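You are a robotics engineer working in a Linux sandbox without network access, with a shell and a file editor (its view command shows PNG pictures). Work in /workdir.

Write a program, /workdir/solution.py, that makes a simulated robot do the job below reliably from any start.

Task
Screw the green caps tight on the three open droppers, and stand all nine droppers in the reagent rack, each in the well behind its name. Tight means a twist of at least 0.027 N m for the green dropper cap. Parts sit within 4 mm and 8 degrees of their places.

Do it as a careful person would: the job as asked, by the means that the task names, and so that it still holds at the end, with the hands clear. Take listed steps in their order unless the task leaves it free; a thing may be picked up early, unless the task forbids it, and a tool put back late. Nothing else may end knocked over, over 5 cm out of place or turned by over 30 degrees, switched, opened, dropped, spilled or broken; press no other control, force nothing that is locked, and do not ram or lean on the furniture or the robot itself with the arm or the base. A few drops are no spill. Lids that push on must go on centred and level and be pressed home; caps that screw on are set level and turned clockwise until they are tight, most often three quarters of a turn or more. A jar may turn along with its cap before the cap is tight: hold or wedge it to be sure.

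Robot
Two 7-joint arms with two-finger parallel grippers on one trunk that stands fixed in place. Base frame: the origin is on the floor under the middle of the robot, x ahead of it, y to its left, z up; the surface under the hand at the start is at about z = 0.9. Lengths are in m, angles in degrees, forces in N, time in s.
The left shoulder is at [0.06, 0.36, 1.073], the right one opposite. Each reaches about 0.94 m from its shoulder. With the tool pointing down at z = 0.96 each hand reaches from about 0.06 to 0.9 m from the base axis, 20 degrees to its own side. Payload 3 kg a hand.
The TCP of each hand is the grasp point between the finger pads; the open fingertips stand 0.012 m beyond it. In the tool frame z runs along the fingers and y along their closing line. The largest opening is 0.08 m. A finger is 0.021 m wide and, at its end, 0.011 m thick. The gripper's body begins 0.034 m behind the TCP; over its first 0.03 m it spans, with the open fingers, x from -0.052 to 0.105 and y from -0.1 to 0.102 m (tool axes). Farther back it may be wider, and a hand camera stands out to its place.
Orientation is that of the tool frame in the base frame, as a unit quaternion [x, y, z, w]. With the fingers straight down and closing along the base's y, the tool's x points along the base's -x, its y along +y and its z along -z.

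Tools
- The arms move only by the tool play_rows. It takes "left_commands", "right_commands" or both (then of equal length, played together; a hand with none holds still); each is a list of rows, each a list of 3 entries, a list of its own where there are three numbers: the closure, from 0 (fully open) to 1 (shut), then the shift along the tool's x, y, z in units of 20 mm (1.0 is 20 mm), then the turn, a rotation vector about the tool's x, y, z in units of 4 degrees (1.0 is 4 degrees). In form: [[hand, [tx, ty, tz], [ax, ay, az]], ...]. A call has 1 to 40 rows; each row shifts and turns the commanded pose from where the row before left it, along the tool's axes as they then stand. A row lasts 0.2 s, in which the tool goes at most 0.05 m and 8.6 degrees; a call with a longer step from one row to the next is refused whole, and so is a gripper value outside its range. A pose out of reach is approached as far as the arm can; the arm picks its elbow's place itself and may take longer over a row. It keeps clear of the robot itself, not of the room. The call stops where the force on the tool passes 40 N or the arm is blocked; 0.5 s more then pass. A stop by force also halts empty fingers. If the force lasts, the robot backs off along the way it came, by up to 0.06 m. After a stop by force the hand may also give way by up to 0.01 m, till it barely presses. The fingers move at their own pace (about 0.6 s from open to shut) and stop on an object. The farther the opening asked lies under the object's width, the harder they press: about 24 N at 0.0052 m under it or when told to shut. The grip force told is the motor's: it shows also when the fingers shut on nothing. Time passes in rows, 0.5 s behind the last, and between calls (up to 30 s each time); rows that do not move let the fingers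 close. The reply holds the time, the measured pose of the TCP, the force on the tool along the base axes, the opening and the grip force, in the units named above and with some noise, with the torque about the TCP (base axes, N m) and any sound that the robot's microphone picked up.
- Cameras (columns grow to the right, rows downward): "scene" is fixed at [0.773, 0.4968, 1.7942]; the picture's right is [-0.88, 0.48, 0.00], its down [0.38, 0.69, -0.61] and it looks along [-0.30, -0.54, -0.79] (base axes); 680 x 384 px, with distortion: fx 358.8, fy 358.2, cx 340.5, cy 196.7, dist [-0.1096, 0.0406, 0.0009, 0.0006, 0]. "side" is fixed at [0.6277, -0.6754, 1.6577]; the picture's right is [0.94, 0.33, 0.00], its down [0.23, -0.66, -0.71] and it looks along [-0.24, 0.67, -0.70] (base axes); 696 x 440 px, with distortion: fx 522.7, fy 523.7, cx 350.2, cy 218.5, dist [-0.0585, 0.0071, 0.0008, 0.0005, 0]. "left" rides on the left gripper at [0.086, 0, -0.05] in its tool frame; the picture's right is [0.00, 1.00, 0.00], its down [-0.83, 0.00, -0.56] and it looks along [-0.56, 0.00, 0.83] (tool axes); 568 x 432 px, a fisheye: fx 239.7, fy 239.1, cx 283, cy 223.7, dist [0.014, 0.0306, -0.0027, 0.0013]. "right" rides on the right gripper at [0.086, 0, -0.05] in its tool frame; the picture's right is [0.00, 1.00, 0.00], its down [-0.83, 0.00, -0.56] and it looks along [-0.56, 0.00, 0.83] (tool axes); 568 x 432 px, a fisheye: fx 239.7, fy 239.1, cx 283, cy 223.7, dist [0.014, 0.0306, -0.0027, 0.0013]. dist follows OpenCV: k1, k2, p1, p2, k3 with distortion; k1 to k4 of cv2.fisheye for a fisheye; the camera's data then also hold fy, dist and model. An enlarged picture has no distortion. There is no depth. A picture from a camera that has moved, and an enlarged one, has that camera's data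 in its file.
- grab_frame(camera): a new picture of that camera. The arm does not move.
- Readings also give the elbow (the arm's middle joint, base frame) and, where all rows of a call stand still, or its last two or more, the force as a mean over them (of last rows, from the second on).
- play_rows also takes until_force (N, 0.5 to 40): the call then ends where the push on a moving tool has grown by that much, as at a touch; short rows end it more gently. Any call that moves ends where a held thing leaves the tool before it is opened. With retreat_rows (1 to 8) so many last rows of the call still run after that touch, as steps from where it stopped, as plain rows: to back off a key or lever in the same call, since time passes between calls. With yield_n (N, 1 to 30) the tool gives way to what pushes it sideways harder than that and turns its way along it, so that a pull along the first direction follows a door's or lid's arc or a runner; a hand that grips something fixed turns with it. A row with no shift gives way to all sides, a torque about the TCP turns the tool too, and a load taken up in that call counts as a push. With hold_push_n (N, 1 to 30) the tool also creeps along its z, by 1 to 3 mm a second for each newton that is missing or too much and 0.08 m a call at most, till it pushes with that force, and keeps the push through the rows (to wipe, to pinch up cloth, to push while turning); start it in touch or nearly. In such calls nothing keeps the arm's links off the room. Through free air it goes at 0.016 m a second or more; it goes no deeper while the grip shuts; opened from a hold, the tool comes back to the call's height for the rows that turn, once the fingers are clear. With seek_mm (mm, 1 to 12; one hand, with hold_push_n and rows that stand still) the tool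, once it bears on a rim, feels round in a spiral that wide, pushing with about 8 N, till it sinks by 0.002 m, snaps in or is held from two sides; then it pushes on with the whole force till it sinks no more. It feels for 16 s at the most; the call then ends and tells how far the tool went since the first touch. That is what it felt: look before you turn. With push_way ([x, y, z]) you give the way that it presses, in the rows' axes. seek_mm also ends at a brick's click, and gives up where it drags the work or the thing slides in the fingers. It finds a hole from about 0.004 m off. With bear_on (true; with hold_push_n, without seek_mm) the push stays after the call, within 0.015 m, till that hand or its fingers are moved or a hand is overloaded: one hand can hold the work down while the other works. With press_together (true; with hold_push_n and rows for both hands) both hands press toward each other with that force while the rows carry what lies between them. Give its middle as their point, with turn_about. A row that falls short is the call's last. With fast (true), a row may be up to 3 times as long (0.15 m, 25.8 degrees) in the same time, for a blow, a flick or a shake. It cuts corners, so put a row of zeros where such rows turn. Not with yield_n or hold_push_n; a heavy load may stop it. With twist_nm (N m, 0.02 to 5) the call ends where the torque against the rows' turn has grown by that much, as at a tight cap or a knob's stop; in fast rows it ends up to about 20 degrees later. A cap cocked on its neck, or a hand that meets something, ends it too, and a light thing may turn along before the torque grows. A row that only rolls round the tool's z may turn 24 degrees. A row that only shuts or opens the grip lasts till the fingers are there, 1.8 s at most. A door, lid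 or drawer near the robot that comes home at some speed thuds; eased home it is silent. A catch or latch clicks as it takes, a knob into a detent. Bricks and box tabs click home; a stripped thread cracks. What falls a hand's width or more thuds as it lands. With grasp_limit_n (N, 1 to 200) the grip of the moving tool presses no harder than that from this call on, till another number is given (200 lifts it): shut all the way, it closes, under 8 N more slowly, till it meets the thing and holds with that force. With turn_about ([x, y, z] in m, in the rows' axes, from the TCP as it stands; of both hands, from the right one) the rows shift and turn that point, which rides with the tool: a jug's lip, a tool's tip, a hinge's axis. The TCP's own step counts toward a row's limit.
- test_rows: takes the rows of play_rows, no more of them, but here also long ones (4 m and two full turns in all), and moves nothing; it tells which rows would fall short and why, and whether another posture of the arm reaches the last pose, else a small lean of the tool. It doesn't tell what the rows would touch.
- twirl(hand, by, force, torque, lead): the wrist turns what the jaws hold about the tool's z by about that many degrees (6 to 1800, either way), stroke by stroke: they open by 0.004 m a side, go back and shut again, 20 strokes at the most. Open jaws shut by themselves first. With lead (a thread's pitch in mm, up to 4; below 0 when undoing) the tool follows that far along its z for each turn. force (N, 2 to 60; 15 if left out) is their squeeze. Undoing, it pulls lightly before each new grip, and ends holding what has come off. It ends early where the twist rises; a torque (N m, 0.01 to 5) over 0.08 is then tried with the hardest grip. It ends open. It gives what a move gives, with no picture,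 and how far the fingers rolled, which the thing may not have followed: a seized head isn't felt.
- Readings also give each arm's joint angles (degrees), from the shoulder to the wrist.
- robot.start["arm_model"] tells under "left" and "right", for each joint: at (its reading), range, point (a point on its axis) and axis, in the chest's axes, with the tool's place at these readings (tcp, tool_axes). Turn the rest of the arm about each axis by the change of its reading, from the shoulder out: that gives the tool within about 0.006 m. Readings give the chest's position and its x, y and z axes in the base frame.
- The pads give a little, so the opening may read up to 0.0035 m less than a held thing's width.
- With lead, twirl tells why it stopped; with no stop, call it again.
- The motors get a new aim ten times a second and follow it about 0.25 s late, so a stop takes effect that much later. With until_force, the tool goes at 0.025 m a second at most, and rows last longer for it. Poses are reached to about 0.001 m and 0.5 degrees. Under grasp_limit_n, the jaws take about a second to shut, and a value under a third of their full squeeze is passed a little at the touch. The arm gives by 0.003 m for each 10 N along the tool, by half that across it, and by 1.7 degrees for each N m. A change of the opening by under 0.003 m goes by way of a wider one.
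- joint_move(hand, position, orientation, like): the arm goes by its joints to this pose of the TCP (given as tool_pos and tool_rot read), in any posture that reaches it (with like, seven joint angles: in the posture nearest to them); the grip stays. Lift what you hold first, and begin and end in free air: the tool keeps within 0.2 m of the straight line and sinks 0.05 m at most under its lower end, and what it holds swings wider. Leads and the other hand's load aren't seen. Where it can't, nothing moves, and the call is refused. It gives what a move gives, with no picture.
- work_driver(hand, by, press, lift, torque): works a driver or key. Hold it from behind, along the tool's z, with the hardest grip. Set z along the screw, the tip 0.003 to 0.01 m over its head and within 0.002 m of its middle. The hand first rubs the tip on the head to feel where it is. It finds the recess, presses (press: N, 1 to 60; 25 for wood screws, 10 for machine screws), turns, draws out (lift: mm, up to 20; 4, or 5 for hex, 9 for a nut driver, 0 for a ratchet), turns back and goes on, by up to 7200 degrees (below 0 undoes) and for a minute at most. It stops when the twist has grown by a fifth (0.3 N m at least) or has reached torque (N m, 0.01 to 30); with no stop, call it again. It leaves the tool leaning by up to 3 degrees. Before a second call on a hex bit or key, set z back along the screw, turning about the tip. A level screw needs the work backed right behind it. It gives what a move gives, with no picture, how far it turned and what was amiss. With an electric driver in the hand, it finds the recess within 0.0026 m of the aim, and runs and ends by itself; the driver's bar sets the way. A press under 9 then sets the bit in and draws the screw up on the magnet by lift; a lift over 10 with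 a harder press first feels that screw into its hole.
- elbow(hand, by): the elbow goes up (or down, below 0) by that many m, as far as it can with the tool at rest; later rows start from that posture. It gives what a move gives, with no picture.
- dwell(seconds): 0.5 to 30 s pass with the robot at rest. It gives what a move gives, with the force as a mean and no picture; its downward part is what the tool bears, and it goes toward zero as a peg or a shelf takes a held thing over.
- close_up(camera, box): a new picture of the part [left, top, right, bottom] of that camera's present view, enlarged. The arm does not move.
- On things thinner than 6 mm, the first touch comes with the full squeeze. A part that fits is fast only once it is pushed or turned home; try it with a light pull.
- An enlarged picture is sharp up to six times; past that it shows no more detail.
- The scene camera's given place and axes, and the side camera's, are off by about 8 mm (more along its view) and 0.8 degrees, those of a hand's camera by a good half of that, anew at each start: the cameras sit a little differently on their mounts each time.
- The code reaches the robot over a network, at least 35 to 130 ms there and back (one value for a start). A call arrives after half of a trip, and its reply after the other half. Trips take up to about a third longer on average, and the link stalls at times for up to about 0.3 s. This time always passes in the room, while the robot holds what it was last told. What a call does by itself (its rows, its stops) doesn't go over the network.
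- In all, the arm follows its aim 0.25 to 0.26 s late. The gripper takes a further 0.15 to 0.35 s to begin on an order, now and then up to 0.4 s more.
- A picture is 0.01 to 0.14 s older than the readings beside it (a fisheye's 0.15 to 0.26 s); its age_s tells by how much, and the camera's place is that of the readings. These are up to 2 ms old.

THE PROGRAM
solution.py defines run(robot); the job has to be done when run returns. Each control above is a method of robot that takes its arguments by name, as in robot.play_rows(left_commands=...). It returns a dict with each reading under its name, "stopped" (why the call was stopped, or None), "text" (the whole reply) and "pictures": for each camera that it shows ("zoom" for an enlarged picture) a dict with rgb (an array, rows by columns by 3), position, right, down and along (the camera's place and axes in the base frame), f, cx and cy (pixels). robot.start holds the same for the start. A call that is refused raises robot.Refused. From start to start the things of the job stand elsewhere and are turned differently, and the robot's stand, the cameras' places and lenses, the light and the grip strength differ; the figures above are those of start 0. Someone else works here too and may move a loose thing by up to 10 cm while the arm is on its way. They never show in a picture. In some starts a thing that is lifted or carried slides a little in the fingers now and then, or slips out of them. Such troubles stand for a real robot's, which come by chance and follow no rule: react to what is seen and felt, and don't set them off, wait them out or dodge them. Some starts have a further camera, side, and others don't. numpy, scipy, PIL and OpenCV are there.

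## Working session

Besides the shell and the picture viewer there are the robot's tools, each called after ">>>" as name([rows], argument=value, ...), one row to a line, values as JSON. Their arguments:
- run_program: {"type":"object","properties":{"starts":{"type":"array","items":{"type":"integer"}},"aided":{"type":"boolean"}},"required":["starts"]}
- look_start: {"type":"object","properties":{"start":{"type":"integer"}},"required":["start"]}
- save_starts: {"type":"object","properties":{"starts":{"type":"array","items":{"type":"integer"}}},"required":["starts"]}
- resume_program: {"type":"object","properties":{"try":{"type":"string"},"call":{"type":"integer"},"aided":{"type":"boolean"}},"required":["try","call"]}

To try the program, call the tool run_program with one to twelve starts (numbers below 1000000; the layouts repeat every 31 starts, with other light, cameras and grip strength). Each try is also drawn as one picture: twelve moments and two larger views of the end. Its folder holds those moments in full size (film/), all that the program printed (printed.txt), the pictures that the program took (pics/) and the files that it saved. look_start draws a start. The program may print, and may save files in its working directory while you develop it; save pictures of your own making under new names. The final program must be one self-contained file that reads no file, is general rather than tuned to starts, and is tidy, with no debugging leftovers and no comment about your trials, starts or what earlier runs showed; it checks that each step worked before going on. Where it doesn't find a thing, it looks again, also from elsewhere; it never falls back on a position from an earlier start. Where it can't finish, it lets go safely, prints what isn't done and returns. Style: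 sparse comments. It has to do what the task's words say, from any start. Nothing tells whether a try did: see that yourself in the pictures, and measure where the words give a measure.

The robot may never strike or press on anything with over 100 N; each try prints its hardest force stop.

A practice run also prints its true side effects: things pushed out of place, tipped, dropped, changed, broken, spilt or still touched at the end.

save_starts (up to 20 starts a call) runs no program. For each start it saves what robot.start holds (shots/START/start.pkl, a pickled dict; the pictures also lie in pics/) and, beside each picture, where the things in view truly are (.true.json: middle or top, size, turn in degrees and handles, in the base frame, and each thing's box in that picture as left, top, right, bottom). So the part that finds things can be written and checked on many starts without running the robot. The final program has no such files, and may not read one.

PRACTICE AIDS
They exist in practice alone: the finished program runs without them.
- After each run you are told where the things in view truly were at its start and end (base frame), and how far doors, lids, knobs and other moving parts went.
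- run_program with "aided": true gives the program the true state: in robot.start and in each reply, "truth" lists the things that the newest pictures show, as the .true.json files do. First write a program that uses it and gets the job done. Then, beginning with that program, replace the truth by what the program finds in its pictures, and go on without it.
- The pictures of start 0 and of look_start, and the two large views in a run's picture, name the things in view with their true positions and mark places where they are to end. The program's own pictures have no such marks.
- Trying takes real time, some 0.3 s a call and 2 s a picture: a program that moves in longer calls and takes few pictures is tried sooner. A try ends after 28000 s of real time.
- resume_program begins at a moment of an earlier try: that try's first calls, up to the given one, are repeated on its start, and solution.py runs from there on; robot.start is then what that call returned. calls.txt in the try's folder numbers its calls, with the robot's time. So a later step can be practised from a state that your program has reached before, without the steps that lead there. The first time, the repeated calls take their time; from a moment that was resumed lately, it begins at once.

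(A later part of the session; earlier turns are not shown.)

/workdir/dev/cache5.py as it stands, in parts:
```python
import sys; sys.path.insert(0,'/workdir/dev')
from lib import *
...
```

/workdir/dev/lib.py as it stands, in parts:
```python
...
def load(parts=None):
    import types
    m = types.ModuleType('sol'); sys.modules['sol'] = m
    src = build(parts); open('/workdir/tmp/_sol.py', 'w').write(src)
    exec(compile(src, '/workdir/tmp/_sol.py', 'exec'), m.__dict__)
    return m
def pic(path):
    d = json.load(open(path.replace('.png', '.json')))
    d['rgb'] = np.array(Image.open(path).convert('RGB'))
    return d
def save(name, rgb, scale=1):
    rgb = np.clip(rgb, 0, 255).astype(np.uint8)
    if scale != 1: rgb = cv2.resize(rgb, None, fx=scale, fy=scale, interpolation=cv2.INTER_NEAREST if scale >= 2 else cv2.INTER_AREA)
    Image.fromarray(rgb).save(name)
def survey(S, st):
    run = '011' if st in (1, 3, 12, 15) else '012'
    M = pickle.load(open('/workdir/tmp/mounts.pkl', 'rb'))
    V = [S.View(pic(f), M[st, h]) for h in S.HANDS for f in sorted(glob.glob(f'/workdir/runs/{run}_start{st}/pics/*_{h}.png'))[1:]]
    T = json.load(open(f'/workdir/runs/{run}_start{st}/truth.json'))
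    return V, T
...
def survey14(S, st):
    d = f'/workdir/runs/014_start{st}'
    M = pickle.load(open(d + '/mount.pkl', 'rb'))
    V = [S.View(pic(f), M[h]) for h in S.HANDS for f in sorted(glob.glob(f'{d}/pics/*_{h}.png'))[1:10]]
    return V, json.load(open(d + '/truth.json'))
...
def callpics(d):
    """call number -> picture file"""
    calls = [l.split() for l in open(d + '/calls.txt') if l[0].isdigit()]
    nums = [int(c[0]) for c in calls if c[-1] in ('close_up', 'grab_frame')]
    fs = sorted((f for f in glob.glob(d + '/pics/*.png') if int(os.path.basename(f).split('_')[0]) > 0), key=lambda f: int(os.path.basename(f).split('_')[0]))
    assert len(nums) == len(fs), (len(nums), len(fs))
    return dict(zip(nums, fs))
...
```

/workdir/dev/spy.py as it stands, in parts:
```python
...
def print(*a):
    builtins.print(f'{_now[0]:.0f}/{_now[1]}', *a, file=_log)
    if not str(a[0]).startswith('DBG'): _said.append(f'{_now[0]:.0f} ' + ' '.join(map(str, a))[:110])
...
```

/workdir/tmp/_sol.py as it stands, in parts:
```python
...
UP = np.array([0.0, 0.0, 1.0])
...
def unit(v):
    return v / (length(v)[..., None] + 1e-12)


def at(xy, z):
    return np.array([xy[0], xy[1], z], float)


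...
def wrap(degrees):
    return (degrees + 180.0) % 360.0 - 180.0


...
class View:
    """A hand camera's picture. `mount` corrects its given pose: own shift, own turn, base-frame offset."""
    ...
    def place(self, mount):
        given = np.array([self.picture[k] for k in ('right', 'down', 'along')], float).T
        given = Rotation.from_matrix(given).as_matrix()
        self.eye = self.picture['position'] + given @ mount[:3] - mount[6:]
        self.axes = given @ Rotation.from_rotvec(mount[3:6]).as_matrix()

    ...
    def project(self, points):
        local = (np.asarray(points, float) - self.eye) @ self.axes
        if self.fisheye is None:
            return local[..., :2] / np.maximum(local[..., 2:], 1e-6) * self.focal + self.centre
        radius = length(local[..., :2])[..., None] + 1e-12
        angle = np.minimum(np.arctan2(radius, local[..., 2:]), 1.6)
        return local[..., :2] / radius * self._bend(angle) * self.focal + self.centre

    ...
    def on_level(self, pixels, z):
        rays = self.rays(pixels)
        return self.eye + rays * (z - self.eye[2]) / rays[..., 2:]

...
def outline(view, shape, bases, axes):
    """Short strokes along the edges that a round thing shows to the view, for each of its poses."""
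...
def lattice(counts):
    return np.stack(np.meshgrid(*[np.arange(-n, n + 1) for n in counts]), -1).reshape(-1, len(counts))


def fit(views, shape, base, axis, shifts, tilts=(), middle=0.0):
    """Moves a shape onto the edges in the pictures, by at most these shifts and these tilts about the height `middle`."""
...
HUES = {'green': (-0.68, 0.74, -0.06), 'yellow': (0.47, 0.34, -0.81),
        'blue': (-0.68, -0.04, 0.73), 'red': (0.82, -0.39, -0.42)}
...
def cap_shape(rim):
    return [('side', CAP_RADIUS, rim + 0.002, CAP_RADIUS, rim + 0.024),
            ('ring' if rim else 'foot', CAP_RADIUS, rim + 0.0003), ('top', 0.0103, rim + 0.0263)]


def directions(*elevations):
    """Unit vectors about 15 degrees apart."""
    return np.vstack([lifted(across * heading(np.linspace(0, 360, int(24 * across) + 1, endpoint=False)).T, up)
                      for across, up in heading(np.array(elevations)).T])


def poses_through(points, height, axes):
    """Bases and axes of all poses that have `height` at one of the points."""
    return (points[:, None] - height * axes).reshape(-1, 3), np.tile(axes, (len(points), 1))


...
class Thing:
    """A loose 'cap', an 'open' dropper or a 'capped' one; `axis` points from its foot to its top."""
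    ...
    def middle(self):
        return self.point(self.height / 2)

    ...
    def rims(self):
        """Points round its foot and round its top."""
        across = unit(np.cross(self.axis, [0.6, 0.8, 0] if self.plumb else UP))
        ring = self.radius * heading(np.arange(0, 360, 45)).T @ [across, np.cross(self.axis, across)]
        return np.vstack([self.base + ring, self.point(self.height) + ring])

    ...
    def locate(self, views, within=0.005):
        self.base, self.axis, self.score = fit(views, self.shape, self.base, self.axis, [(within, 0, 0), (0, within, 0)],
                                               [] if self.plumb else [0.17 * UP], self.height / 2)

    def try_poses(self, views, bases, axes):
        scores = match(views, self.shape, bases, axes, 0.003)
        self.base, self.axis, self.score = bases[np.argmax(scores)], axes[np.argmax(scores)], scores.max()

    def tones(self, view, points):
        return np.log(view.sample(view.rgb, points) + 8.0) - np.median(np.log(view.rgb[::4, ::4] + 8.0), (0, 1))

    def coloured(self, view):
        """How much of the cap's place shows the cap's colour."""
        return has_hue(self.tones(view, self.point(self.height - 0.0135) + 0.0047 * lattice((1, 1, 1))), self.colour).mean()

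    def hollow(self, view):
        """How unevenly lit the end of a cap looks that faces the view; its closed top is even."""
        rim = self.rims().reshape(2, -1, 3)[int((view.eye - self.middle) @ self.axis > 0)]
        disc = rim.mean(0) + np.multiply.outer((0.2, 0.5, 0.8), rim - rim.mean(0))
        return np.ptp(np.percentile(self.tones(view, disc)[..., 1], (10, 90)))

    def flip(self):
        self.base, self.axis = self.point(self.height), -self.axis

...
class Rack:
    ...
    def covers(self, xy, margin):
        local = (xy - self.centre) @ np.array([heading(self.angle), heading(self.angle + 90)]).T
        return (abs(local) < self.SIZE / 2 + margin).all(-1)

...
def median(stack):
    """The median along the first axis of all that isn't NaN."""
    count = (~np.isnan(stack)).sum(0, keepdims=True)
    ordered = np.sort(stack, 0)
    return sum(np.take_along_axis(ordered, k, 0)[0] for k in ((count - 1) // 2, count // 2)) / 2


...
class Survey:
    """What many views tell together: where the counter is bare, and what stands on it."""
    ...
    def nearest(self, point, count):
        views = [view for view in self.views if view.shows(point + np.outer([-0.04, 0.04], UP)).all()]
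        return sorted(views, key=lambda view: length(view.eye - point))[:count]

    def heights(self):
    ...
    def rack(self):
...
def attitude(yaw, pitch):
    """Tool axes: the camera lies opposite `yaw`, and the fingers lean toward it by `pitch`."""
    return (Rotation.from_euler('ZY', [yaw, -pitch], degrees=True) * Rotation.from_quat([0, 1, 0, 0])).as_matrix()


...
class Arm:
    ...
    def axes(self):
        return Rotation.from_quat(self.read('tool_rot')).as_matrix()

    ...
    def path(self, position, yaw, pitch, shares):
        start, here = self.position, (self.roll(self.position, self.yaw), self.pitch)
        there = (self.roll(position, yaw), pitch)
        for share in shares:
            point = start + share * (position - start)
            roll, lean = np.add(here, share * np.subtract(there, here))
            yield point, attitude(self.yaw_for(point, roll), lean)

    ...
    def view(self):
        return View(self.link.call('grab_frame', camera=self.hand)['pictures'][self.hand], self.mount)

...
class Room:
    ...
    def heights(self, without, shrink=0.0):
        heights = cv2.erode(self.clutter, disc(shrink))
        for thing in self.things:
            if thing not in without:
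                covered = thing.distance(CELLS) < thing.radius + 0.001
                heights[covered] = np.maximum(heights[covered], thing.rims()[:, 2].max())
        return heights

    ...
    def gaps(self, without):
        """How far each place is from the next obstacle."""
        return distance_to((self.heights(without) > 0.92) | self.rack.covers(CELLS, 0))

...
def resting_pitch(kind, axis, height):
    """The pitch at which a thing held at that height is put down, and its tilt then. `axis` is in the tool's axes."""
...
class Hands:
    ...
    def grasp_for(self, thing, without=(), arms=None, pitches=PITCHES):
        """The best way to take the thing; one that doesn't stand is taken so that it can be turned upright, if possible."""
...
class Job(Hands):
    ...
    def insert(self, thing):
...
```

View /workdir/tmp/sheet.png

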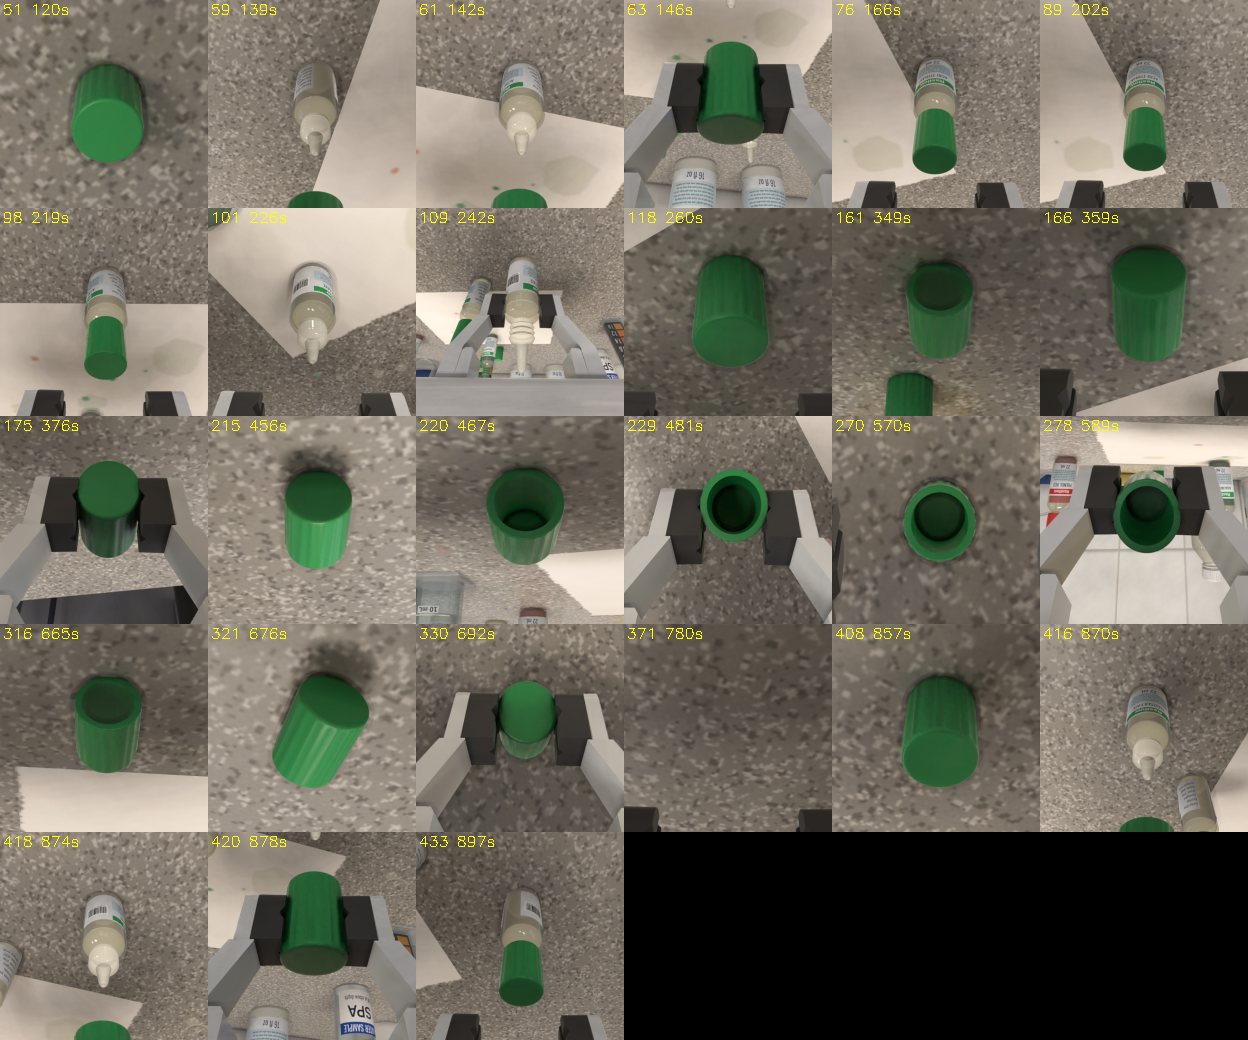

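```bash
cd /workdir; cat > dev/t56.py <<'E'
import sys; sys.path.insert(0,'/workdir/dev')
from lib import *
S=load()
L={112:([95,100,153,204,258,357,362,408,413,468,609],[148,199,252,463,615,664]),
107:([485,490,653,658,818],[317,372,541,705,649,814,481]),106:([462,507,548],[327,363,367,409,413,511]),110:([161,220,316],[166,215,321])}
data=[];tiles=[]
for st,(H,C) in L.items():
    d=f'/workdir/runs/028_start{st}'; P=callpics(d); M=pickle.load(open(d+'/mount.pkl','rb'))
    for c in H+C:
        best=None
        for h in S.HANDS:
            v=S.View(pic(P[c]),M[h]); mid=v.on_level(np.array(v.rgb.shape[1::-1])/2,0.9106)
            t=S.Thing('cap','green',None)
            ax=S.directions(0); ax=ax[ax@S.unit(S.at(mid-v.eye,0))>0.6]
            t.try_poses([v],*S.poses_through(mid+0.003*S.lattice((3,3,0)),0.0135,ax)); t.locate([v],0.003)
            if best is None or t.score>best[0].score: best=(t,v,h)
        t,v,h=best
        to=S.unit(v.eye-t.base); ang=np.degrees(np.arccos(-to@t.axis))
        print(st,c,'H' if c in H else 'C',h,round(t.score,2),round(ang),round(t.hollow(v),2),round(t.coloured(v),2))
        data.append((st,c,c in H,v.picture,M[h],t.base,t.axis))
        im=v.rgb.copy()
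        for p in v.project(S.outline(v,t.shape,t.base[None],t.axis[None])).reshape(-1,2): cv2.circle(im,tuple(int(x) for x in p),2,(255,0,0),-1)
        im=cv2.resize(im,(156,156),interpolation=cv2.INTER_AREA); cv2.putText(im,f'{st} {c}',(2,12),0,0.45,(255,255,0),1); tiles.append(im)
pickle.dump(data,open('/workdir/tmp/ends.pkl','wb'))
n=8; tiles+= [np.zeros_like(tiles[0])]*(-len(tiles)%n)
save('/workdir/tmp/sheet.png',np.vstack([np.hstack(tiles[i:i+n]) for i in range(0,len(tiles),n)]))
E
export MALLOC_TRIM_THRESHOLD_=2000000000 MALLOC_MMAP_THRESHOLD_=2000000000; python3 dev/t56.py
```

```text
112 95 H left 0.47 40 0.39 1.0
112 100 H left 0.51 55 0.39 1.0
112 153 H left 0.5 56 0.25 1.0
112 204 H left 0.55 43 0.26 1.0
112 258 H right 0.58 46 0.26 1.0
112 357 H left 0.51 39 0.27 0.96
112 362 H left 0.49 31 0.4 0.81
112 408 H left 0.57 40 0.27 0.96
112 413 H left 0.54 44 0.31 1.0
112 468 H left 0.54 42 0.26 1.0
112 609 H left 0.53 39 0.26 0.96
112 148 C right 0.55 43 0.14 1.0
112 199 C left 0.56 43 0.21 1.0
112 252 C left 0.59 42 0.18 1.0
112 463 C left 0.56 43 0.16 1.0
112 615 C right 0.58 45 0.25 1.0
112 664 C left 0.52 39 0.17 1.0
107 485 H left 0.5 39 0.51 0.89
107 490 H left 0.5 33 0.58 0.89
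107 653 H left 0.5 39 0.49 0.85
107 658 H left 0.5 45 0.6 0.93
107 818 H left 0.51 38 0.52 0.81
107 317 C left 0.57 49 0.13 1.0
107 372 C left 0.46 49 0.41 1.0
107 541 C left 0.62 49 0.17 1.0
107 705 C left 0.65 49 0.16 1.0
107 649 C right 0.33 44 0.26 0.3
107 814 C left 0.4 40 0.31 0.0
107 481 C right 0.19 77 0.02 0.0
106 462 H left 0.54 46 0.28 1.0
106 507 H left 0.54 45 0.28 1.0
106 548 H left 0.53 47 0.26 1.0
106 327 C right 0.52 56 0.11 1.0
106 363 C right 0.52 55 0.1 1.0
106 367 C right 0.52 58 0.1 1.0
106 409 C right 0.52 56 0.12 1.0
106 413 C right 0.49 64 0.1 1.0
106 511 C right 0.52 50 0.14 1.0
110 161 H left 0.47 37 0.31 0.93
110 220 H left 0.61 24 0.93 0.93
110 316 H left 0.56 37 0.31 0.93
110 166 C left 0.49 48 0.18 1.0
110 215 C left 0.58 39 0.22 1.0
110 321 C left 0.58 54 0.23 1.0
```

View /workdir/tmp/sheet.png

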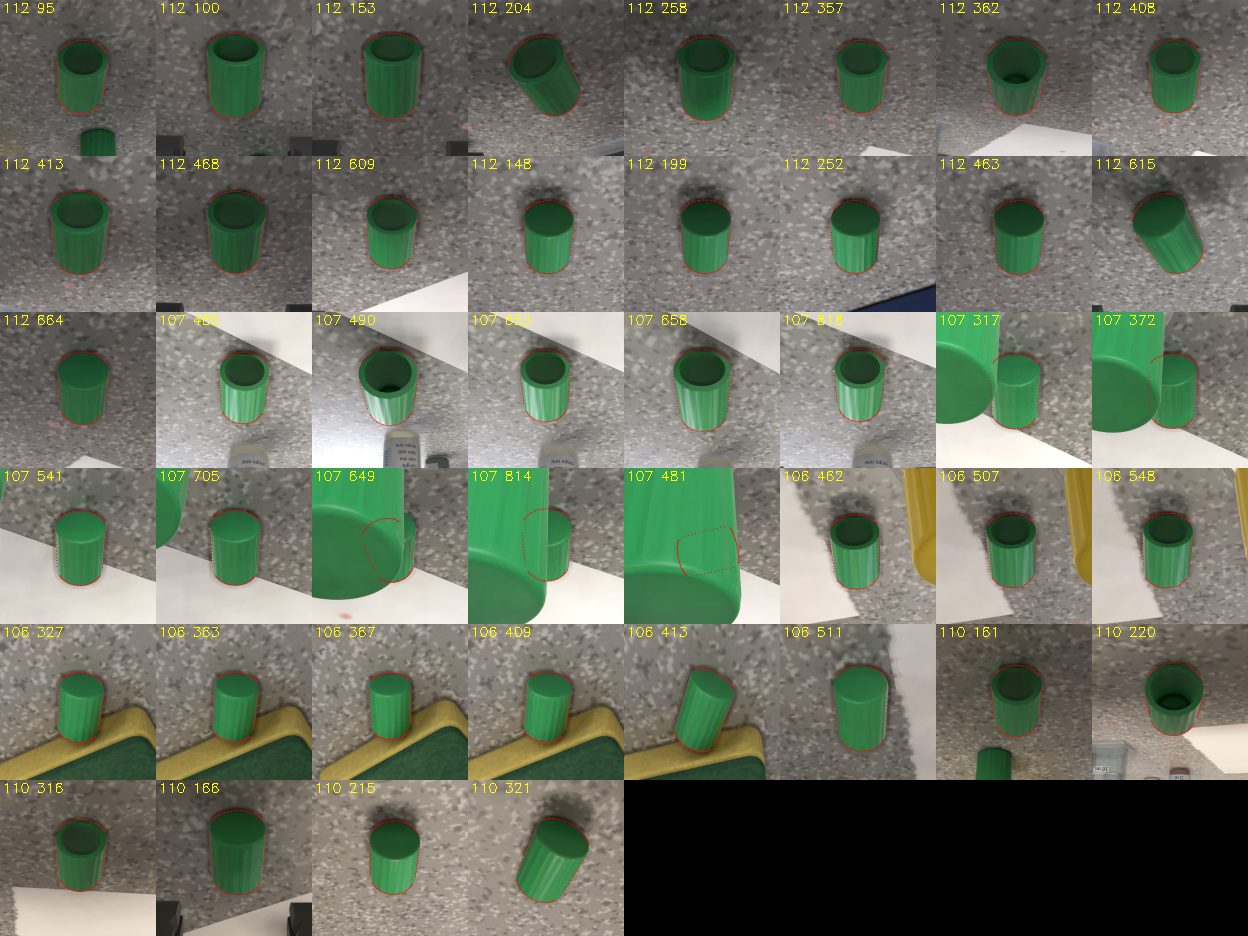

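```bash
cd /workdir; cat > dev/t57.py <<'E'
import sys; sys.path.insert(0,'/workdir/dev')
from lib import *
S=load()
np.set_printoptions(linewidth=200,suppress=True)
for st,c,H,p,M,base,axis in pickle.load(open('/workdir/tmp/ends.pkl','rb')):
    v=S.View(p,M); t=S.Thing('cap','green',base,axis)
    rim=t.rims().reshape(2,-1,3)[int((v.eye-t.middle)@t.axis>0)]
    disc=rim.mean(0)+np.multiply.outer(np.arange(0.3,1.01,0.1),rim-rim.mean(0))
    T=t.tones(v,disc); G=T[...,1]; Ch=T@np.float32(S.HUES['green'])
    d=lambda G:(G[:,:4]+G[:,4:])/2
    print(st,c,'H' if H else 'C',np.round(100*np.median(d(G)-d(G)[1],1)).astype(int),np.round(100*np.median(d(Ch)-d(Ch)[1],1)).astype(int))
E
python3 dev/t57.py
```

```text
112 95 H [-2  0  3  1  0 31 40 31] [-3  0  0  3  6 17 20 -9]
112 100 H [ 2  0  0 -5 -7 29 36 28] [  0   0   2   6   6  11  12 -18]
112 153 H [ 0  0 -1 -5 -8 17 21  9] [ -2   0   2   7   9  17  20 -10]
112 204 H [ 0  0 -1  0 -3 18 22 23] [-1  0  2  4  4 18 25 -9]
112 258 H [ 0  0 -1 -3 -6 16 18 15] [ 0  0  1  2  5 20 28 -6]
112 357 H [-1  0 -1 -2 -2 21 24 20] [ 0  0  1  2  5 19 29 -2]
112 362 H [ 0  0  0  2  1 28 30 21] [ -1   0  -1  -1   0  14  19 -25]
112 408 H [ 0  0  0 -2 -2 21 25 22] [ 1  0  0  2  5 20 29 -2]
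112 413 H [ 0  0  0  1 -2 24 26 22] [-1  0  1  3  6 19 24 -9]
112 468 H [ 0  0  2  2 -1 22 21 18] [-1  0  1  5  6 20 25 -7]
112 609 H [-1  0  0  0  0 19 20 28] [-1  0  0  2  5 21 28 -9]
112 148 C [ 0  0  1 -1  0 -2 -2 17] [  1   0  -1  -1  -1  -2  -1 -31]
112 199 C [ 0  0  0  0  0 -1  2 21] [  0   0  -1  -1   0  -1   0 -32]
112 252 C [ 0  0  1  0  0  0  4 26] [ -1   0   1   0   0  -1   2 -24]
112 463 C [ 0  0  0  0  0  1  4 26] [ -1   0   0   0   0   0   0 -28]
112 615 C [ 1  0  0 -2 -2 -2  1  7] [ -1   0  -1   0   0   0  -1 -32]
112 664 C [-1  0  0 -1  0  1  4 -3] [  1   0   1   1   1   1  -1 -35]
107 485 H [ 0  0 -1 -3 -4 38 47 55] [-1  0  1  1  2 12 14 -8]
107 490 H [ 0  0  0  1  3 45 47 59] [  1   0   1   4  10   6  10 -27]
107 653 H [-1  0  0 -1 -4 35 47 56] [ -1   0   0   2   3  13  15 -11]
107 658 H [-1  0  0  0 -6 40 47 39] [  1   0   1   4   4  10  14 -12]
107 818 H [ 0  0  0 -2 -3 38 47 57] [  1   0   0   1   3  11  14 -14]
107 317 C [ 0  0  0  0 -1  2  7 -8] [  0   0  -1  -1  -1  -1  -9 -31]
107 372 C [ 0  0  1 10 19 20 14  0] [  0   0   0  -9  -3  -4 -12 -25]
107 541 C [  1   0   0   0   0   0   2 -22] [  1   0   0   0   0  -1  -6 -35]
107 705 C [  0   0   0  -1  -1   0   4 -23] [  1   0   0   0   0   1  -4 -30]
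107 649 C [-1  0  0  0  0  0  0 -1] [ 0  0  0  0  1  0  0 -3]
107 814 C [-1  0 -1 -1 -1 -1 -1 -9] [ -2   0   3   2   2   1  -1 -14]
107 481 C [0 0 0 0 0 0 0 0] [ 5  0 -2 -4 -4 -6 -8 -9]
106 462 H [ 0  0 -1 -5 -8 21 29 31] [ -1   0   1   2   4  15  19 -12]
106 507 H [ 1  0  0 -4 -8 21 28 30] [  0   0   1   2   5  17  21 -12]
106 548 H [-1  0 -1 -6 -8 18 27 29] [ -1   0   1   3   3  17  21 -12]
106 327 C [ 0  0  0  0 -1  0  4 -7] [  0   0   1   1   0   0  -2 -32]
106 363 C [-1  0  0 -1 -1  1  4 -8] [  0   0   0   1   0   1  -2 -33]
106 367 C [-1  0  0  0  0  1  2 -6] [  1   0   1   1   0   2  -1 -32]
106 409 C [ 0  0 -1 -1  0  0  2 -8] [  1   0   0  -1   0   0  -4 -33]
106 413 C [ 0  0 -1  0  0  0  5 -7] [  0   0   1   1   1   2   2 -25]
106 511 C [  0   0   0  -1  -2  -3   1 -22] [  0   0   0   0  -1  -1  -4 -30]
110 161 H [-2  0  0 -1 -2 24 25 24] [-1  0  1  2  3 15 24 -3]
110 220 H [ 8  0  3  5  7 55 53 64] [  7   0  -3  -2  -2  -3   0 -37]
110 316 H [-3  0  1  1  1 22 27 26] [-1  0  1  2  4 20 28 -6]
110 166 C [  0   0   0   0   2   0   3 -11] [  1   0   0   1   0   0  -1 -35]
110 215 C [ 2  0 -1 -3 -5 -4 -2  9] [  0   0   2   1   1   0  -2 -32]
110 321 C [ 1  0 -1 -2 -3 -3 -4 -2] [  0   0  -1   0  -2  -1  -3 -31]
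```

```bash
cd /workdir; cat >> dev/lib.py <<'E'
def framesurveys(S, d):
    """(first call, loader) for each survey of a run without a log"""
    P = callpics(d); M = pickle.load(open(d + '/mount.pkl', 'rb'))
    cs = [c for c in sorted(P)]; out = []; i = 0
    while i + 18 <= len(cs):
        g = cs[i:i + 18]
        if all('zoom' not in P[c] for c in g) and all(g[k + 1] - g[k] == 1 for k in range(0, 18, 2)) and g[-1] - g[0] < 30:
            out.append((g[0], lambda g=g: [S.View(pic(P[c]), M[h]) for h in S.HANDS for c in g if P[c].endswith(f'_{h}.png')])); i += 18
        else: i += 1
    return out
def fakejob(S):
    start = pickle.load(open(sorted(glob.glob('/workdir/shots/*/start.pkl'))[0], 'rb'))
    class R: pass
    r = R(); r.start = start
    return S.Job(r)
E
cat > dev/t58.py <<'E'
import sys; sys.path.insert(0,'/workdir/dev')
from lib import *
S=load(); S.print=lambda *a:None
def step(t,view,a=0.66,b=0.86):
    rim=t.rims().reshape(2,-1,3)[int((view.eye-t.middle)@t.axis>0)]
    inner,outer=t.tones(view,rim.mean(0)+np.multiply.outer((a,b),rim-rim.mean(0)))[...,1]
    return np.median(outer-inner)
for st in sys.argv[1:]:
    d=f'/workdir/runs/028_start{st}'; job=fakejob(S); out=[]
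    for c,V in framesurveys(S,d)[:{'107':12,'112':13,'110':6,'106':10}.get(st,1)]:
        V=V(); sv=S.Survey(V); job.look_around=lambda k:sv; job.survey()
        print(st,c,[(t.middle[:2].round(3).tolist(),t.axis.round(1).tolist(),round(float(t.score),2))+((round(float(np.median([t.hollow(v) for v in sv.nearest(t.middle,5)])),2),round(float(np.median([step(t,v) for v in sv.nearest(t.middle,5)])),2)) if t.plumb else ()) for t in job.things if t.kind=='cap'],flush=True)
        out.append((c,job.room))
    pickle.dump(out,open(f'/workdir/tmp/rooms028_{st}.pkl','wb'))
E
export MALLOC_TRIM_THRESHOLD_=2000000000 MALLOC_MMAP_THRESHOLD_=2000000000
(python3 dev/t58.py 112 110 101 102 103 104 105 > tmp/a.txt 2>&1 &  python3 dev/t58.py 107 106 108 109 111 > tmp/b.txt 2>&1; wait); cat tmp/a.txt tmp/b.txt | sed 's/0\.0, /0, /g; s/-0, /0, /g'
```

```text
112 3 [([0.791, 0.208], [0, 0, 1.0], 0.7, 0.08, -0.06), ([0.831, 0.016], [0, 0, 1.0], 0.7, 0.06, -0.04), ([0.868, 0.228], [0, 0, 1.0], 0.69, 0.08, -0.05)]
112 64 [([0.868, 0.228], [0, 0, 1.0], 0.73, 0.07, -0.04), ([0.831, 0.016], [0, 0, 1.0], 0.72, 0.05, -0.04), ([0.802, 0.19], [0.9, 0.4, 0.0], 0.68)]
112 117 [([0.471, 0.034], [-0.9, 0.5, 0.0], 0.71), ([0.831, 0.016], [0, 0, 1.0], 0.69, 0.06, -0.05), ([0.868, 0.228], [0, 0, 1.0], 0.69, 0.08, -0.04)]
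112 169 [([0.47, 0.033], [-0.9, 0.5, 0.0], 0.71), ([0.831, 0.016], [0, 0, 1.0], 0.71, 0.06, -0.04), ([0.868, 0.228], [0, 0, 1.0], 0.7, 0.06, -0.04)]
112 222 [([0.457, 0.006], [0.5, 0.8, 0.0], 0.74), ([0.868, 0.227], [0, 0, 1.0], 0.73, 0.07, -0.05), ([0.831, 0.016], [0, 0, 1.0], 0.71, 0.06, -0.04)]
112 277 [([0.47, 0.241], [0, 0, -1.0], 0.85, 1.03, 0.33), ([0.831, 0.016], [0, 0, 1.0], 0.69, 0.07, -0.04), ([0.868, 0.227], [0, 0, 1.0], 0.69, 0.08, -0.04)]
112 326 [([0.471, 0.037], [0.9, 0.5, 0.0], 0.72), ([0.831, 0.016], [0, 0, 1.0], 0.71, 0.06, -0.04), ([0.868, 0.228], [0, 0, 1.0], 0.7, 0.08, -0.03)]
112 378 [([0.867, 0.227], [0, 0, 1.0], 0.72, 0.07, -0.04), ([0.472, 0.023], [0.9, 0.5, 0.0], 0.72), ([0.831, 0.016], [0, 0, 1.0], 0.7, 0.06, -0.05)]
112 432 [([0.47, 0.036], [-0.7, 0.7, 0.0], 0.72), ([0.831, 0.016], [0, 0, 1.0], 0.7, 0.06, -0.05), ([0.868, 0.227], [0, 0, 1.0], 0.7, 0.08, -0.04)]
112 486 [([0.477, 0.037], [0, 0, -1.0], 0.86, 1.07, 0.35), ([0.831, 0.016], [0, 0, 1.0], 0.71, 0.06, -0.05), ([0.867, 0.227], [0, 0, 1.0], 0.69, 0.07, -0.04)]
112 527 [([0.477, 0.037], [0, 0, -1.0], 0.85, 1.02, 0.39), ([0.868, 0.228], [0, 0, 1.0], 0.71, 0.07, -0.04), ([0.831, 0.016], [0, 0, 1.0], 0.69, 0.07, -0.05)]
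112 578 [([0.831, 0.016], [0, 0, 1.0], 0.72, 0.07, -0.05), ([0.867, 0.228], [0, 0, 1.0], 0.7, 0.07, -0.04), ([0.469, 0.238], [-0.8, 0.6, 0.0], 0.66)]
112 634 [([0.477, 0.031], [0.8, 0.6, 0.0], 0.71), ([0.831, 0.016], [0, 0, 1.0], 0.69, 0.06, -0.05), ([0.868, 0.227], [0, 0, 1.0], 0.69, 0.08, -0.04)]
110 2 [([0.785, 0.211], [0, 0, 1.0], 0.73, 0.06, -0.04), ([0.817, 0.084], [0, 0, 1.0], 0.7, 0.07, -0.04), ([0.732, 0.14], [0, 0, 1.0], 0.69, 0.08, -0.06)]
110 130 [([0.817, 0.084], [0, 0, 1.0], 0.71, 0.08, -0.05), ([0.756, 0.13], [-0.9, 0.5, 0.0], 0.68)]
110 184 [([0.42, 0.004], [-1.0, 0.2, 0.0], 0.71), ([0.817, 0.084], [0, 0, 1.0], 0.68, 0.07, -0.05)]
110 238 [([0.427, 0.009], [0, 0, -1.0], 0.87, 1.18, 0.4), ([0.817, 0.084], [0, 0, 1.0], 0.69, 0.07, -0.05)]
110 286 [([0.442, 0.017], [1.0, 0.1, 0.0], 0.75), ([0.817, 0.084], [0, 0, 1.0], 0.7, 0.06, -0.04)]
110 339 [([0.42, 0.007], [0, 0, 1.0], 0.74, 0.07, -0.06), ([0.817, 0.084], [0, 0, 1.0], 0.69, 0.07, -0.05)]
101 2 [([0.786, -0.109], [0, 0, 1.0], 0.71, 0.05, -0.05), ([0.743, 0.199], [0, 0, 1.0], 0.69, 0.09, -0.06), ([0.754, -0.062], [0, 0, 1.0], 0.69, 0.06, -0.06)]
102 2 [([0.877, 0.026], [0, 0, 1.0], 0.67, 0.07, -0.06), ([0.793, 0.004], [0, 0, 1.0], 0.64, 0.07, -0.04), ([0.792, 0.133], [0, 0, 1.0], 0.64, 0.07, -0.05)]
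103 3 [([0.809, 0.111], [0, 0, 1.0], 0.67, 0.06, -0.04), ([0.796, 0.237], [0, 0, 1.0], 0.62, 0.06, -0.05), ([0.8, 0.281], [0, 0, 1.0], 0.61, 0.07, -0.05)]
104 3 [([0.72, 0.291], [0, 0, 1.0], 0.71, 0.08, -0.05), ([0.76, 0.168], [0, 0, 1.0], 0.68, 0.09, -0.05), ([0.792, 0.038], [0, 0, 1.0], 0.63, 0.07, -0.05)]
105 2 [([0.749, 0.222], [0, 0, 1.0], 0.73, 0.06, -0.02), ([0.79, 0.324], [0, 0, 1.0], 0.72, 0.08, -0.04), ([0.78, 0.096], [0, 0, 1.0], 0.7, 0.07, -0.05)]
107 2 [([0.8, 0.256], [0, 0, 1.0], 0.71, 0.07, -0.04), ([0.86, 0.329], [0, 0, 1.0], 0.69, 0.08, -0.03), ([0.759, 0.1], [0, 0, 1.0], 0.65, 0.06, -0.06)]
107 229 [([0.79, 0.244], [0, 0, -1.0], 0.86, 0.89, 0.41)]
107 286 [([0.509, 0.193], [0.8, 0.6, 0.0], 0.66)]
107 341 [([0.51, 0.189], [0.8, 0.6, 0.0], 0.69)]
107 397 [([0.514, 0.19], [0, 0, -1.0], 0.8, 0.88, 0.48)]
107 450 [([0.523, 0.192], [0.8, 0.6, 0.0], 0.75)]
107 510 [([0.526, 0.199], [0.9, 0.5, 0.0], 0.75)]
107 566 [([0.517, 0.192], [0, 0, -1.0], 0.81, 0.84, 0.58)]
107 618 [([0.524, 0.194], [0.8, 0.6, 0.0], 0.74)]
107 674 [([0.52, 0.194], [0.9, 0.5, 0.0], 0.69)]
107 730 [([0.518, 0.194], [0, 0, -1.0], 0.82, 0.96, 0.54)]
107 783 [([0.528, 0.196], [0.8, 0.6, 0.0], 0.75)]
106 2 [([0.84, 0.173], [0, 0, 1.0], 0.71, 0.06, -0.05), ([0.832, 0.1], [0, 0, 1.0], 0.7, 0.06, -0.04), ([0.855, 0.267], [0, 0, 1.0], 0.68, 0.07, -0.04)]
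106 206 [([0.901, 0.171], [-0.9, 0.5, 0.0], 0.65)]
106 236 [([0.901, 0.171], [-0.9, 0.5, 0.0], 0.65)]
106 266 [([0.901, 0.171], [-0.9, 0.5, 0.0], 0.65)]
106 296 [([0.901, 0.171], [-0.9, 0.5, 0.0], 0.65)]
106 332 [([0.901, 0.171], [-0.9, 0.5, 0.0], 0.66)]
106 378 [([0.901, 0.171], [-0.9, 0.5, 0.0], 0.66)]
106 432 [([0.605, 0.071], [-1.0, 0.2, 0.0], 0.66)]
106 476 [([0.606, 0.071], [-1.0, 0.2, 0.0], 0.69)]
106 518 [([0.605, 0.071], [-1.0, 0.2, 0.0], 0.66)]
108 2 [([0.773, 0.163], [0, 0, 1.0], 0.7, 0.06, -0.05), ([0.753, 0.079], [0, 0, 1.0], 0.68, 0.07, -0.05), ([0.711, -0.056], [0, 0, 1.0], 0.66, 0.05, -0.06)]
109 2 [([0.872, 0.2], [0, 0, 1.0], 0.71, 0.07, -0.05), ([0.883, 0.129], [0, 0, 1.0], 0.69, 0.08, -0.05), ([0.821, 0.136], [0, 0, 1.0], 0.65, 0.07, -0.05)]
111 4 [([0.825, -0.048], [0, 0, 1.0], 0.7, 0.08, -0.05), ([0.82, 0.061], [0, 0, 1.0], 0.7, 0.07, -0.05), ([0.73, -0.02], [0, 0, 1.0], 0.69, 0.07, -0.06)]
```

```bash
cd /workdir; cat > dev/t59.py <<'E'
import sys; sys.path.insert(0,'/workdir/dev')
from lib import *
S=load(); S.print=lambda *a:None
job=fakejob(S)
for st in (112,110,107,106):
    for c,room in pickle.load(open(f'/workdir/tmp/rooms028_{st}.pkl','rb')):
        job.room=room
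        for t in room.things:
            if t.kind=='cap' and not t.standing:
                out=[]
                for k in range(1 if t.plumb else 2):
                    p=job.grasp_for(t)
                    if p:
                        r,tilt=S.resting_pitch('cap',t.axis@S.attitude(p.yaw-p.skew,p.pitch),p.height)
                        out.append(f'{p.arm.hand} yaw {S.wrap(p.yaw):.0f} pitch {p.pitch} h {p.height} skew {p.skew} m {p.merit:.3f} -> {r:.0f} tilt {tilt:.0f}')
                    else: out.append('none')
                    t.flip()
                print(st,c,t.middle.round(3),t.axis.round(1),' | '.join(out))
room=pickle.load(open(f'/workdir/tmp/rooms028_112.pkl','rb'))[2][1]
h=room.heights([]); im=np.stack([np.clip((h-0.9)/0.1,0,1)*255,room.rack.covers(S.CELLS,0)*150,room.clear*90],-1)
save('/workdir/tmp/sheet.png',im[::-1,::-1],2)
E
python3 dev/t59.py
```

```text
112 64 [0.802 0.19  0.911] [0.9 0.4 0. ] left yaw 22 pitch 0 h 0.0185 skew 0 m -0.017 -> 0 tilt 90 | left yaw 22 pitch 15 h 0.014 skew 0 m 0.001 -> -50 tilt 25
112 117 [0.471 0.034 0.911] [-0.9  0.5  0. ] left yaw -49 pitch 20 h 0.014 skew -20 m -0.002 -> -50 tilt 20 | left yaw -29 pitch 0 h 0.0185 skew 0 m -0.017 -> 0 tilt 90
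112 169 [0.47  0.033 0.911] [-0.9  0.5  0. ] left yaw -49 pitch 20 h 0.014 skew -20 m -0.002 -> -50 tilt 20 | right yaw 131 pitch 20 h 0.014 skew -20 m -0.010 -> -50 tilt 20
112 222 [0.457 0.006 0.911] [0.5 0.8 0. ] left yaw -143 pitch 15 h 0.014 skew -20 m -0.003 -> -50 tilt 25 | right yaw 57 pitch 15 h 0.0185 skew 0 m 0.001 -> -50 tilt 25
112 277 [0.47  0.241 0.914] [0. 0. 1.] left yaw 8 pitch -50 h 0.0235 skew 0 m -0.021 -> 30 tilt 100
112 326 [0.471 0.037 0.911] [0.9 0.5 0. ] right yaw 29 pitch 30 h 0.0185 skew 0 m -0.018 -> 30 tilt 90 | right yaw 29 pitch 30 h 0.0185 skew 0 m 0.006 -> -50 tilt 10
112 378 [0.472 0.023 0.911] [0.9 0.5 0. ] right yaw 31 pitch 15 h 0.014 skew 0 m -0.018 -> 15 tilt 90 | right yaw 31 pitch 15 h 0.0185 skew 0 m 0.001 -> -50 tilt 25
112 432 [0.47  0.036 0.911] [-0.7  0.7  0. ] left yaw -45 pitch 15 h 0.014 skew 0 m 0.001 -> -50 tilt 25 | left yaw -45 pitch 0 h 0.0185 skew 0 m -0.017 -> 0 tilt 90
112 486 [0.477 0.037 0.914] [0. 0. 1.] left yaw -128 pitch -50 h 0.0235 skew 0 m -0.021 -> 30 tilt 100
112 527 [0.477 0.037 0.914] [0. 0. 1.] right yaw 30 pitch 30 h 0.0235 skew 0 m -0.022 -> -50 tilt 100
112 578 [0.469 0.238 0.911] [-0.8  0.6  0. ] right yaw 143 pitch -50 h 0.0185 skew 0 m 0.007 -> 30 tilt 10 | right yaw 123 pitch 15 h 0.014 skew -20 m -0.003 -> -50 tilt 25
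112 634 [0.477 0.031 0.911] [0.8 0.6 0. ] right yaw 37 pitch 15 h 0.014 skew 0 m -0.018 -> 15 tilt 90 | right yaw 37 pitch 15 h 0.0185 skew 0 m 0.001 -> -50 tilt 25
110 130 [0.756 0.13  0.911] [-0.9  0.5  0. ] left yaw -27 pitch 25 h 0.014 skew 0 m -0.000 -> -50 tilt 15 | left yaw 153 pitch 0 h 0.0185 skew 0 m -0.017 -> 0 tilt 90
110 184 [0.42  0.004 0.911] [-1.   0.2  0. ] left yaw -13 pitch 30 h 0.0185 skew 0 m 0.006 -> -50 tilt 10 | right yaw 167 pitch 30 h 0.0185 skew 0 m 0.001 -> -50 tilt 10
110 238 [0.427 0.009 0.914] [0. 0. 1.] left yaw -120 pitch -50 h 0.0235 skew 0 m -0.021 -> 30 tilt 100
110 286 [0.442 0.017 0.911] [1.  0.1 0. ] left yaw -152 pitch 15 h 0.014 skew 20 m -0.007 -> -50 tilt 25 | right yaw 8 pitch 30 h 0.0185 skew 0 m 0.006 -> -50 tilt 10
107 229 [0.79  0.244 0.914] [0. 0. 1.] left yaw -90 pitch -50 h 0.0235 skew 0 m -0.021 -> 30 tilt 100
107 286 [0.509 0.193 0.911] [0.8 0.6 0. ] left yaw 38 pitch -50 h 0.0185 skew 0 m 0.007 -> 30 tilt 10 | left yaw 38 pitch -45 h 0.0185 skew 0 m -0.019 -> -45 tilt 90
107 341 [0.51  0.189 0.911] [0.8 0.6 0. ] left yaw 39 pitch -50 h 0.0185 skew 0 m 0.007 -> 30 tilt 10 | left yaw 39 pitch -45 h 0.0185 skew 0 m -0.019 -> -45 tilt 90
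107 397 [0.514 0.19  0.914] [0. 0. 1.] left yaw 30 pitch -50 h 0.0235 skew 0 m -0.021 -> 30 tilt 100
107 450 [0.523 0.192 0.911] [0.8 0.6 0. ] left yaw 39 pitch -50 h 0.0185 skew 0 m 0.007 -> 30 tilt 10 | left yaw 39 pitch -30 h 0.0185 skew 0 m -0.018 -> -30 tilt 90
107 510 [0.526 0.199 0.911] [0.9 0.5 0. ] left yaw 30 pitch -50 h 0.0185 skew 0 m 0.007 -> 30 tilt 10 | left yaw -150 pitch 0 h 0.014 skew 0 m -0.018 -> 0 tilt 90
107 566 [0.517 0.192 0.914] [0. 0. 1.] left yaw 22 pitch -50 h 0.0235 skew 0 m -0.021 -> 30 tilt 100
107 618 [0.524 0.194 0.911] [0.8 0.6 0. ] left yaw 37 pitch -50 h 0.0185 skew 0 m 0.007 -> 30 tilt 10 | left yaw 37 pitch -25 h 0.0185 skew 0 m -0.018 -> -25 tilt 90
107 674 [0.52  0.194 0.911] [0.9 0.5 0. ] left yaw 31 pitch -50 h 0.0185 skew 0 m 0.007 -> 30 tilt 10 | left yaw 31 pitch -25 h 0.0185 skew 0 m -0.018 -> -25 tilt 90
107 730 [0.518 0.194 0.914] [0. 0. 1.] left yaw 22 pitch -50 h 0.0235 skew 0 m -0.021 -> 30 tilt 100
107 783 [0.528 0.196 0.911] [0.8 0.6 0. ] left yaw 36 pitch -50 h 0.0185 skew 0 m 0.007 -> 30 tilt 10 | left yaw 36 pitch -35 h 0.0185 skew 0 m -0.019 -> -35 tilt 90
106 206 [0.901 0.171 0.911] [-0.9  0.5  0. ] none | none
106 236 [0.901 0.171 0.911] [-0.9  0.5  0. ] none | none
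106 266 [0.901 0.171 0.911] [-0.9  0.5  0. ] none | none
106 296 [0.901 0.171 0.911] [-0.9  0.5  0. ] none | none
106 332 [0.901 0.171 0.911] [-0.9  0.5  0. ] none | none
106 378 [0.901 0.171 0.911] [-0.9  0.5  0. ] none | none
106 432 [0.605 0.071 0.911] [-1.   0.2  0. ] none | none
106 476 [0.606 0.071 0.911] [-1.   0.2  0. ] none | none
106 518 [0.605 0.071 0.911] [-1.   0.2  0. ] none | none
```

View /workdir/tmp/sheet.png

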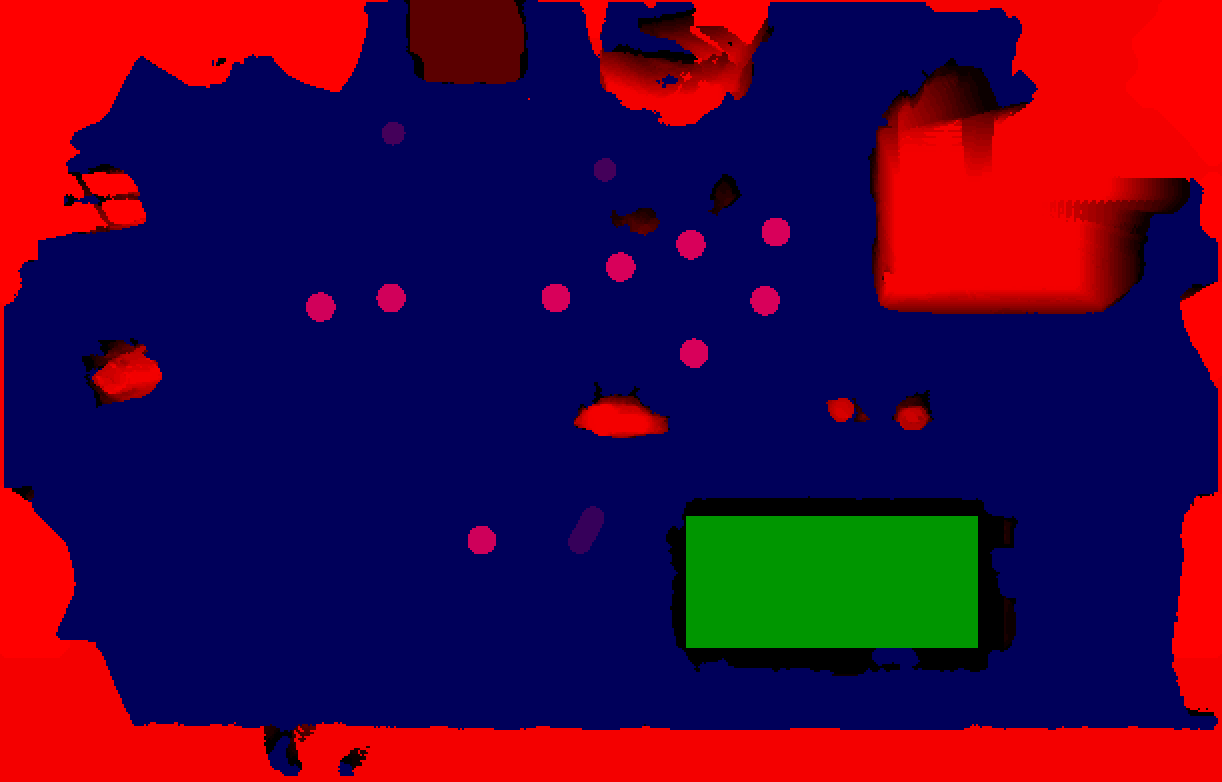

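```bash
cd /workdir; cat > dev/t60.py <<'E'
import sys; sys.path.insert(0,'/workdir/dev')
from lib import *
S=load(); S.print=lambda *a:None
# every close-up of a capped green dropper standing on the counter, taken with the hand straight above
tiles=[];data=[]
for st in range(101,113):
    d=f'/workdir/runs/028_start{st}'; P=callpics(d); M=pickle.load(open(d+'/mount.pkl','rb')); out=[]
    for c,f in sorted(P.items()):
        if 'zoom' not in f: continue
        j=json.load(open(f.replace('.png','.json')))
        if not 1.055<j['position'][2]<1.07 or j['position'][0]>0.6: continue
        v=S.View(pic(f),M['left']); mid=v.on_level(np.array(v.rgb.shape[1::-1])/2,0.9425)
        if not 0.075<np.linalg.norm((mid-v.eye)[:2])<0.097 or mid[1]<0 or mid[0]>0.53: continue
        t=S.Thing('capped','green',S.at(mid,0.9)); t.locate([v],0.005)
        if t.coloured(v)<0.9 or t.score<0.3: continue
        body=S.fit([v],S.BODY,t.base,S.UP,[(0.002,0,0),(0,0.002,0)])[0]
        cap=S.fit([v],S.cap_shape(S.RIM_HEIGHT),body,S.UP,[0.005*S.UP,0.001*S.unit(S.at(v.axes[:,0],0))])[0]
        out.append(f'{c}:{(cap[2]-body[2])*1000:.1f}'); data.append((st,c,v.picture,M['left'],t.base))
        if st==102 and c in (97,172,218,241,300,358,416,474):
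            im=v.rgb.copy()
            for sh,b,col in ((S.BODY,body,(255,0,0)),(S.cap_shape(S.RIM_HEIGHT),cap,(255,255,0))):
                for p in v.project(S.outline(v,sh,b[None],S.UP[None])).reshape(-1,2): cv2.circle(im,tuple(int(x) for x in p),1,col,-1)
            h,w=im.shape[:2]; tiles.append(cv2.resize(im[int(h*.2):int(h*.9),int(w*.35):int(w*.65)],(200,466)))
    print(st,*out)
pickle.dump(data,open('/workdir/tmp/gaps.pkl','wb'))
save('/workdir/tmp/sheet.png',np.hstack(tiles))
E
export MALLOC_TRIM_THRESHOLD_=2000000000 MALLOC_MMAP_THRESHOLD_=2000000000; python3 dev/t60.py; grep -h "DBG tight" runs/025_start*/log.txt | awk '{printf "%s/%s/%s ", $4,$5,$6}'
```

```text
101 83:3.3 100:0.5 111:1.0 165:-6.4 179:2.9 191:2.3 241:4.7 257:2.3 268:1.7 283:2.4 305:2.3 327:1.6
102 74:-3.5 87:1.2 97:1.4 146:3.5 162:1.3 172:0.2 218:2.6 230:0.2 241:-0.2 244:-0.2 288:0.9 300:1.7 303:2.0 347:1.0 358:1.8 361:-0.2 406:0.8 416:1.7 419:-0.2 464:0.8 474:1.7 517:-0.5
103 76:2.9 89:0.5 99:0.6 148:3.6 162:1.2 172:0.6 233:2.8 245:0.6 255:0.0 291:2.1 308:1.2
104 76:2.8 87:0.3 97:0.6 143:2.7 155:0.2 165:-0.2 209:3.4 220:1.3 230:-0.3 267:-1.2 285:-0.9
105 78:3.1 91:0.8 100:0.6 155:3.1 171:0.7 183:0.2 238:3.0 251:0.6 263:0.8 280:0.1 304:-5.8 328:-1.6
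106 76:3.0 89:0.6 98:0.1 162:2.8 175:0.5 187:-0.2 635:2.9 648:0.4 659:-0.1 677:1.2 697:1.7 718:1.2
107 87:2.9 100:0.5 112:0.5 162:2.9 175:0.6 186:0.5 1086:0.2 1108:-0.2
108 75:2.7 87:0.6 96:-0.1 140:2.8 151:0.5 160:-0.1 203:-1.5 215:0.5 224:0.1 261:1.9 281:-1.6
109 79:3.0 92:0.6 104:0.9 149:2.9 161:0.6 171:1.0 218:2.9 230:0.6 239:0.2 257:1.3 277:1.7 297:1.8
110 76:0.8 89:1.2 98:0.0 433:2.9 446:0.5 456:-0.1 502:2.8 514:0.4 523:-0.1 540:-3.4 567:-2.7 587:-2.9
111 80:3.1 93:0.7 103:-0.1 152:2.9 166:0.5 175:0.6 224:2.8 235:0.5 247:0.0 265:1.7 284:1.8 306:1.7
112
362/2/-0.2 362/2/0.6 363/2/-0.1 362/2/0.7 362/2/0.0 363/2/-0.1 362/2/0.9 361/2/0.1 361/2/0.8 363/2/0.0 362/2/0.8 362/2/0.8 361/2/-0.2 362/2/-0.3 362/2/-0.2 362/2/0.6 362/2/0.8 363/2/-0.2 362/2/-0.2 362/2/-0.1 363/2/-0.1 362/2/0.6 362/2/-0.0 362/2/-0.1 363/2/-0.1 362/2/-0.0 362/2/-0.2 361/2/0.8 363/2/-0.1 362/2/0.3 362/2/0.8 364/2/-0.1 362/2/-0.1 363/2/0.7 363/2/0.7 362/2/-0.1 
```

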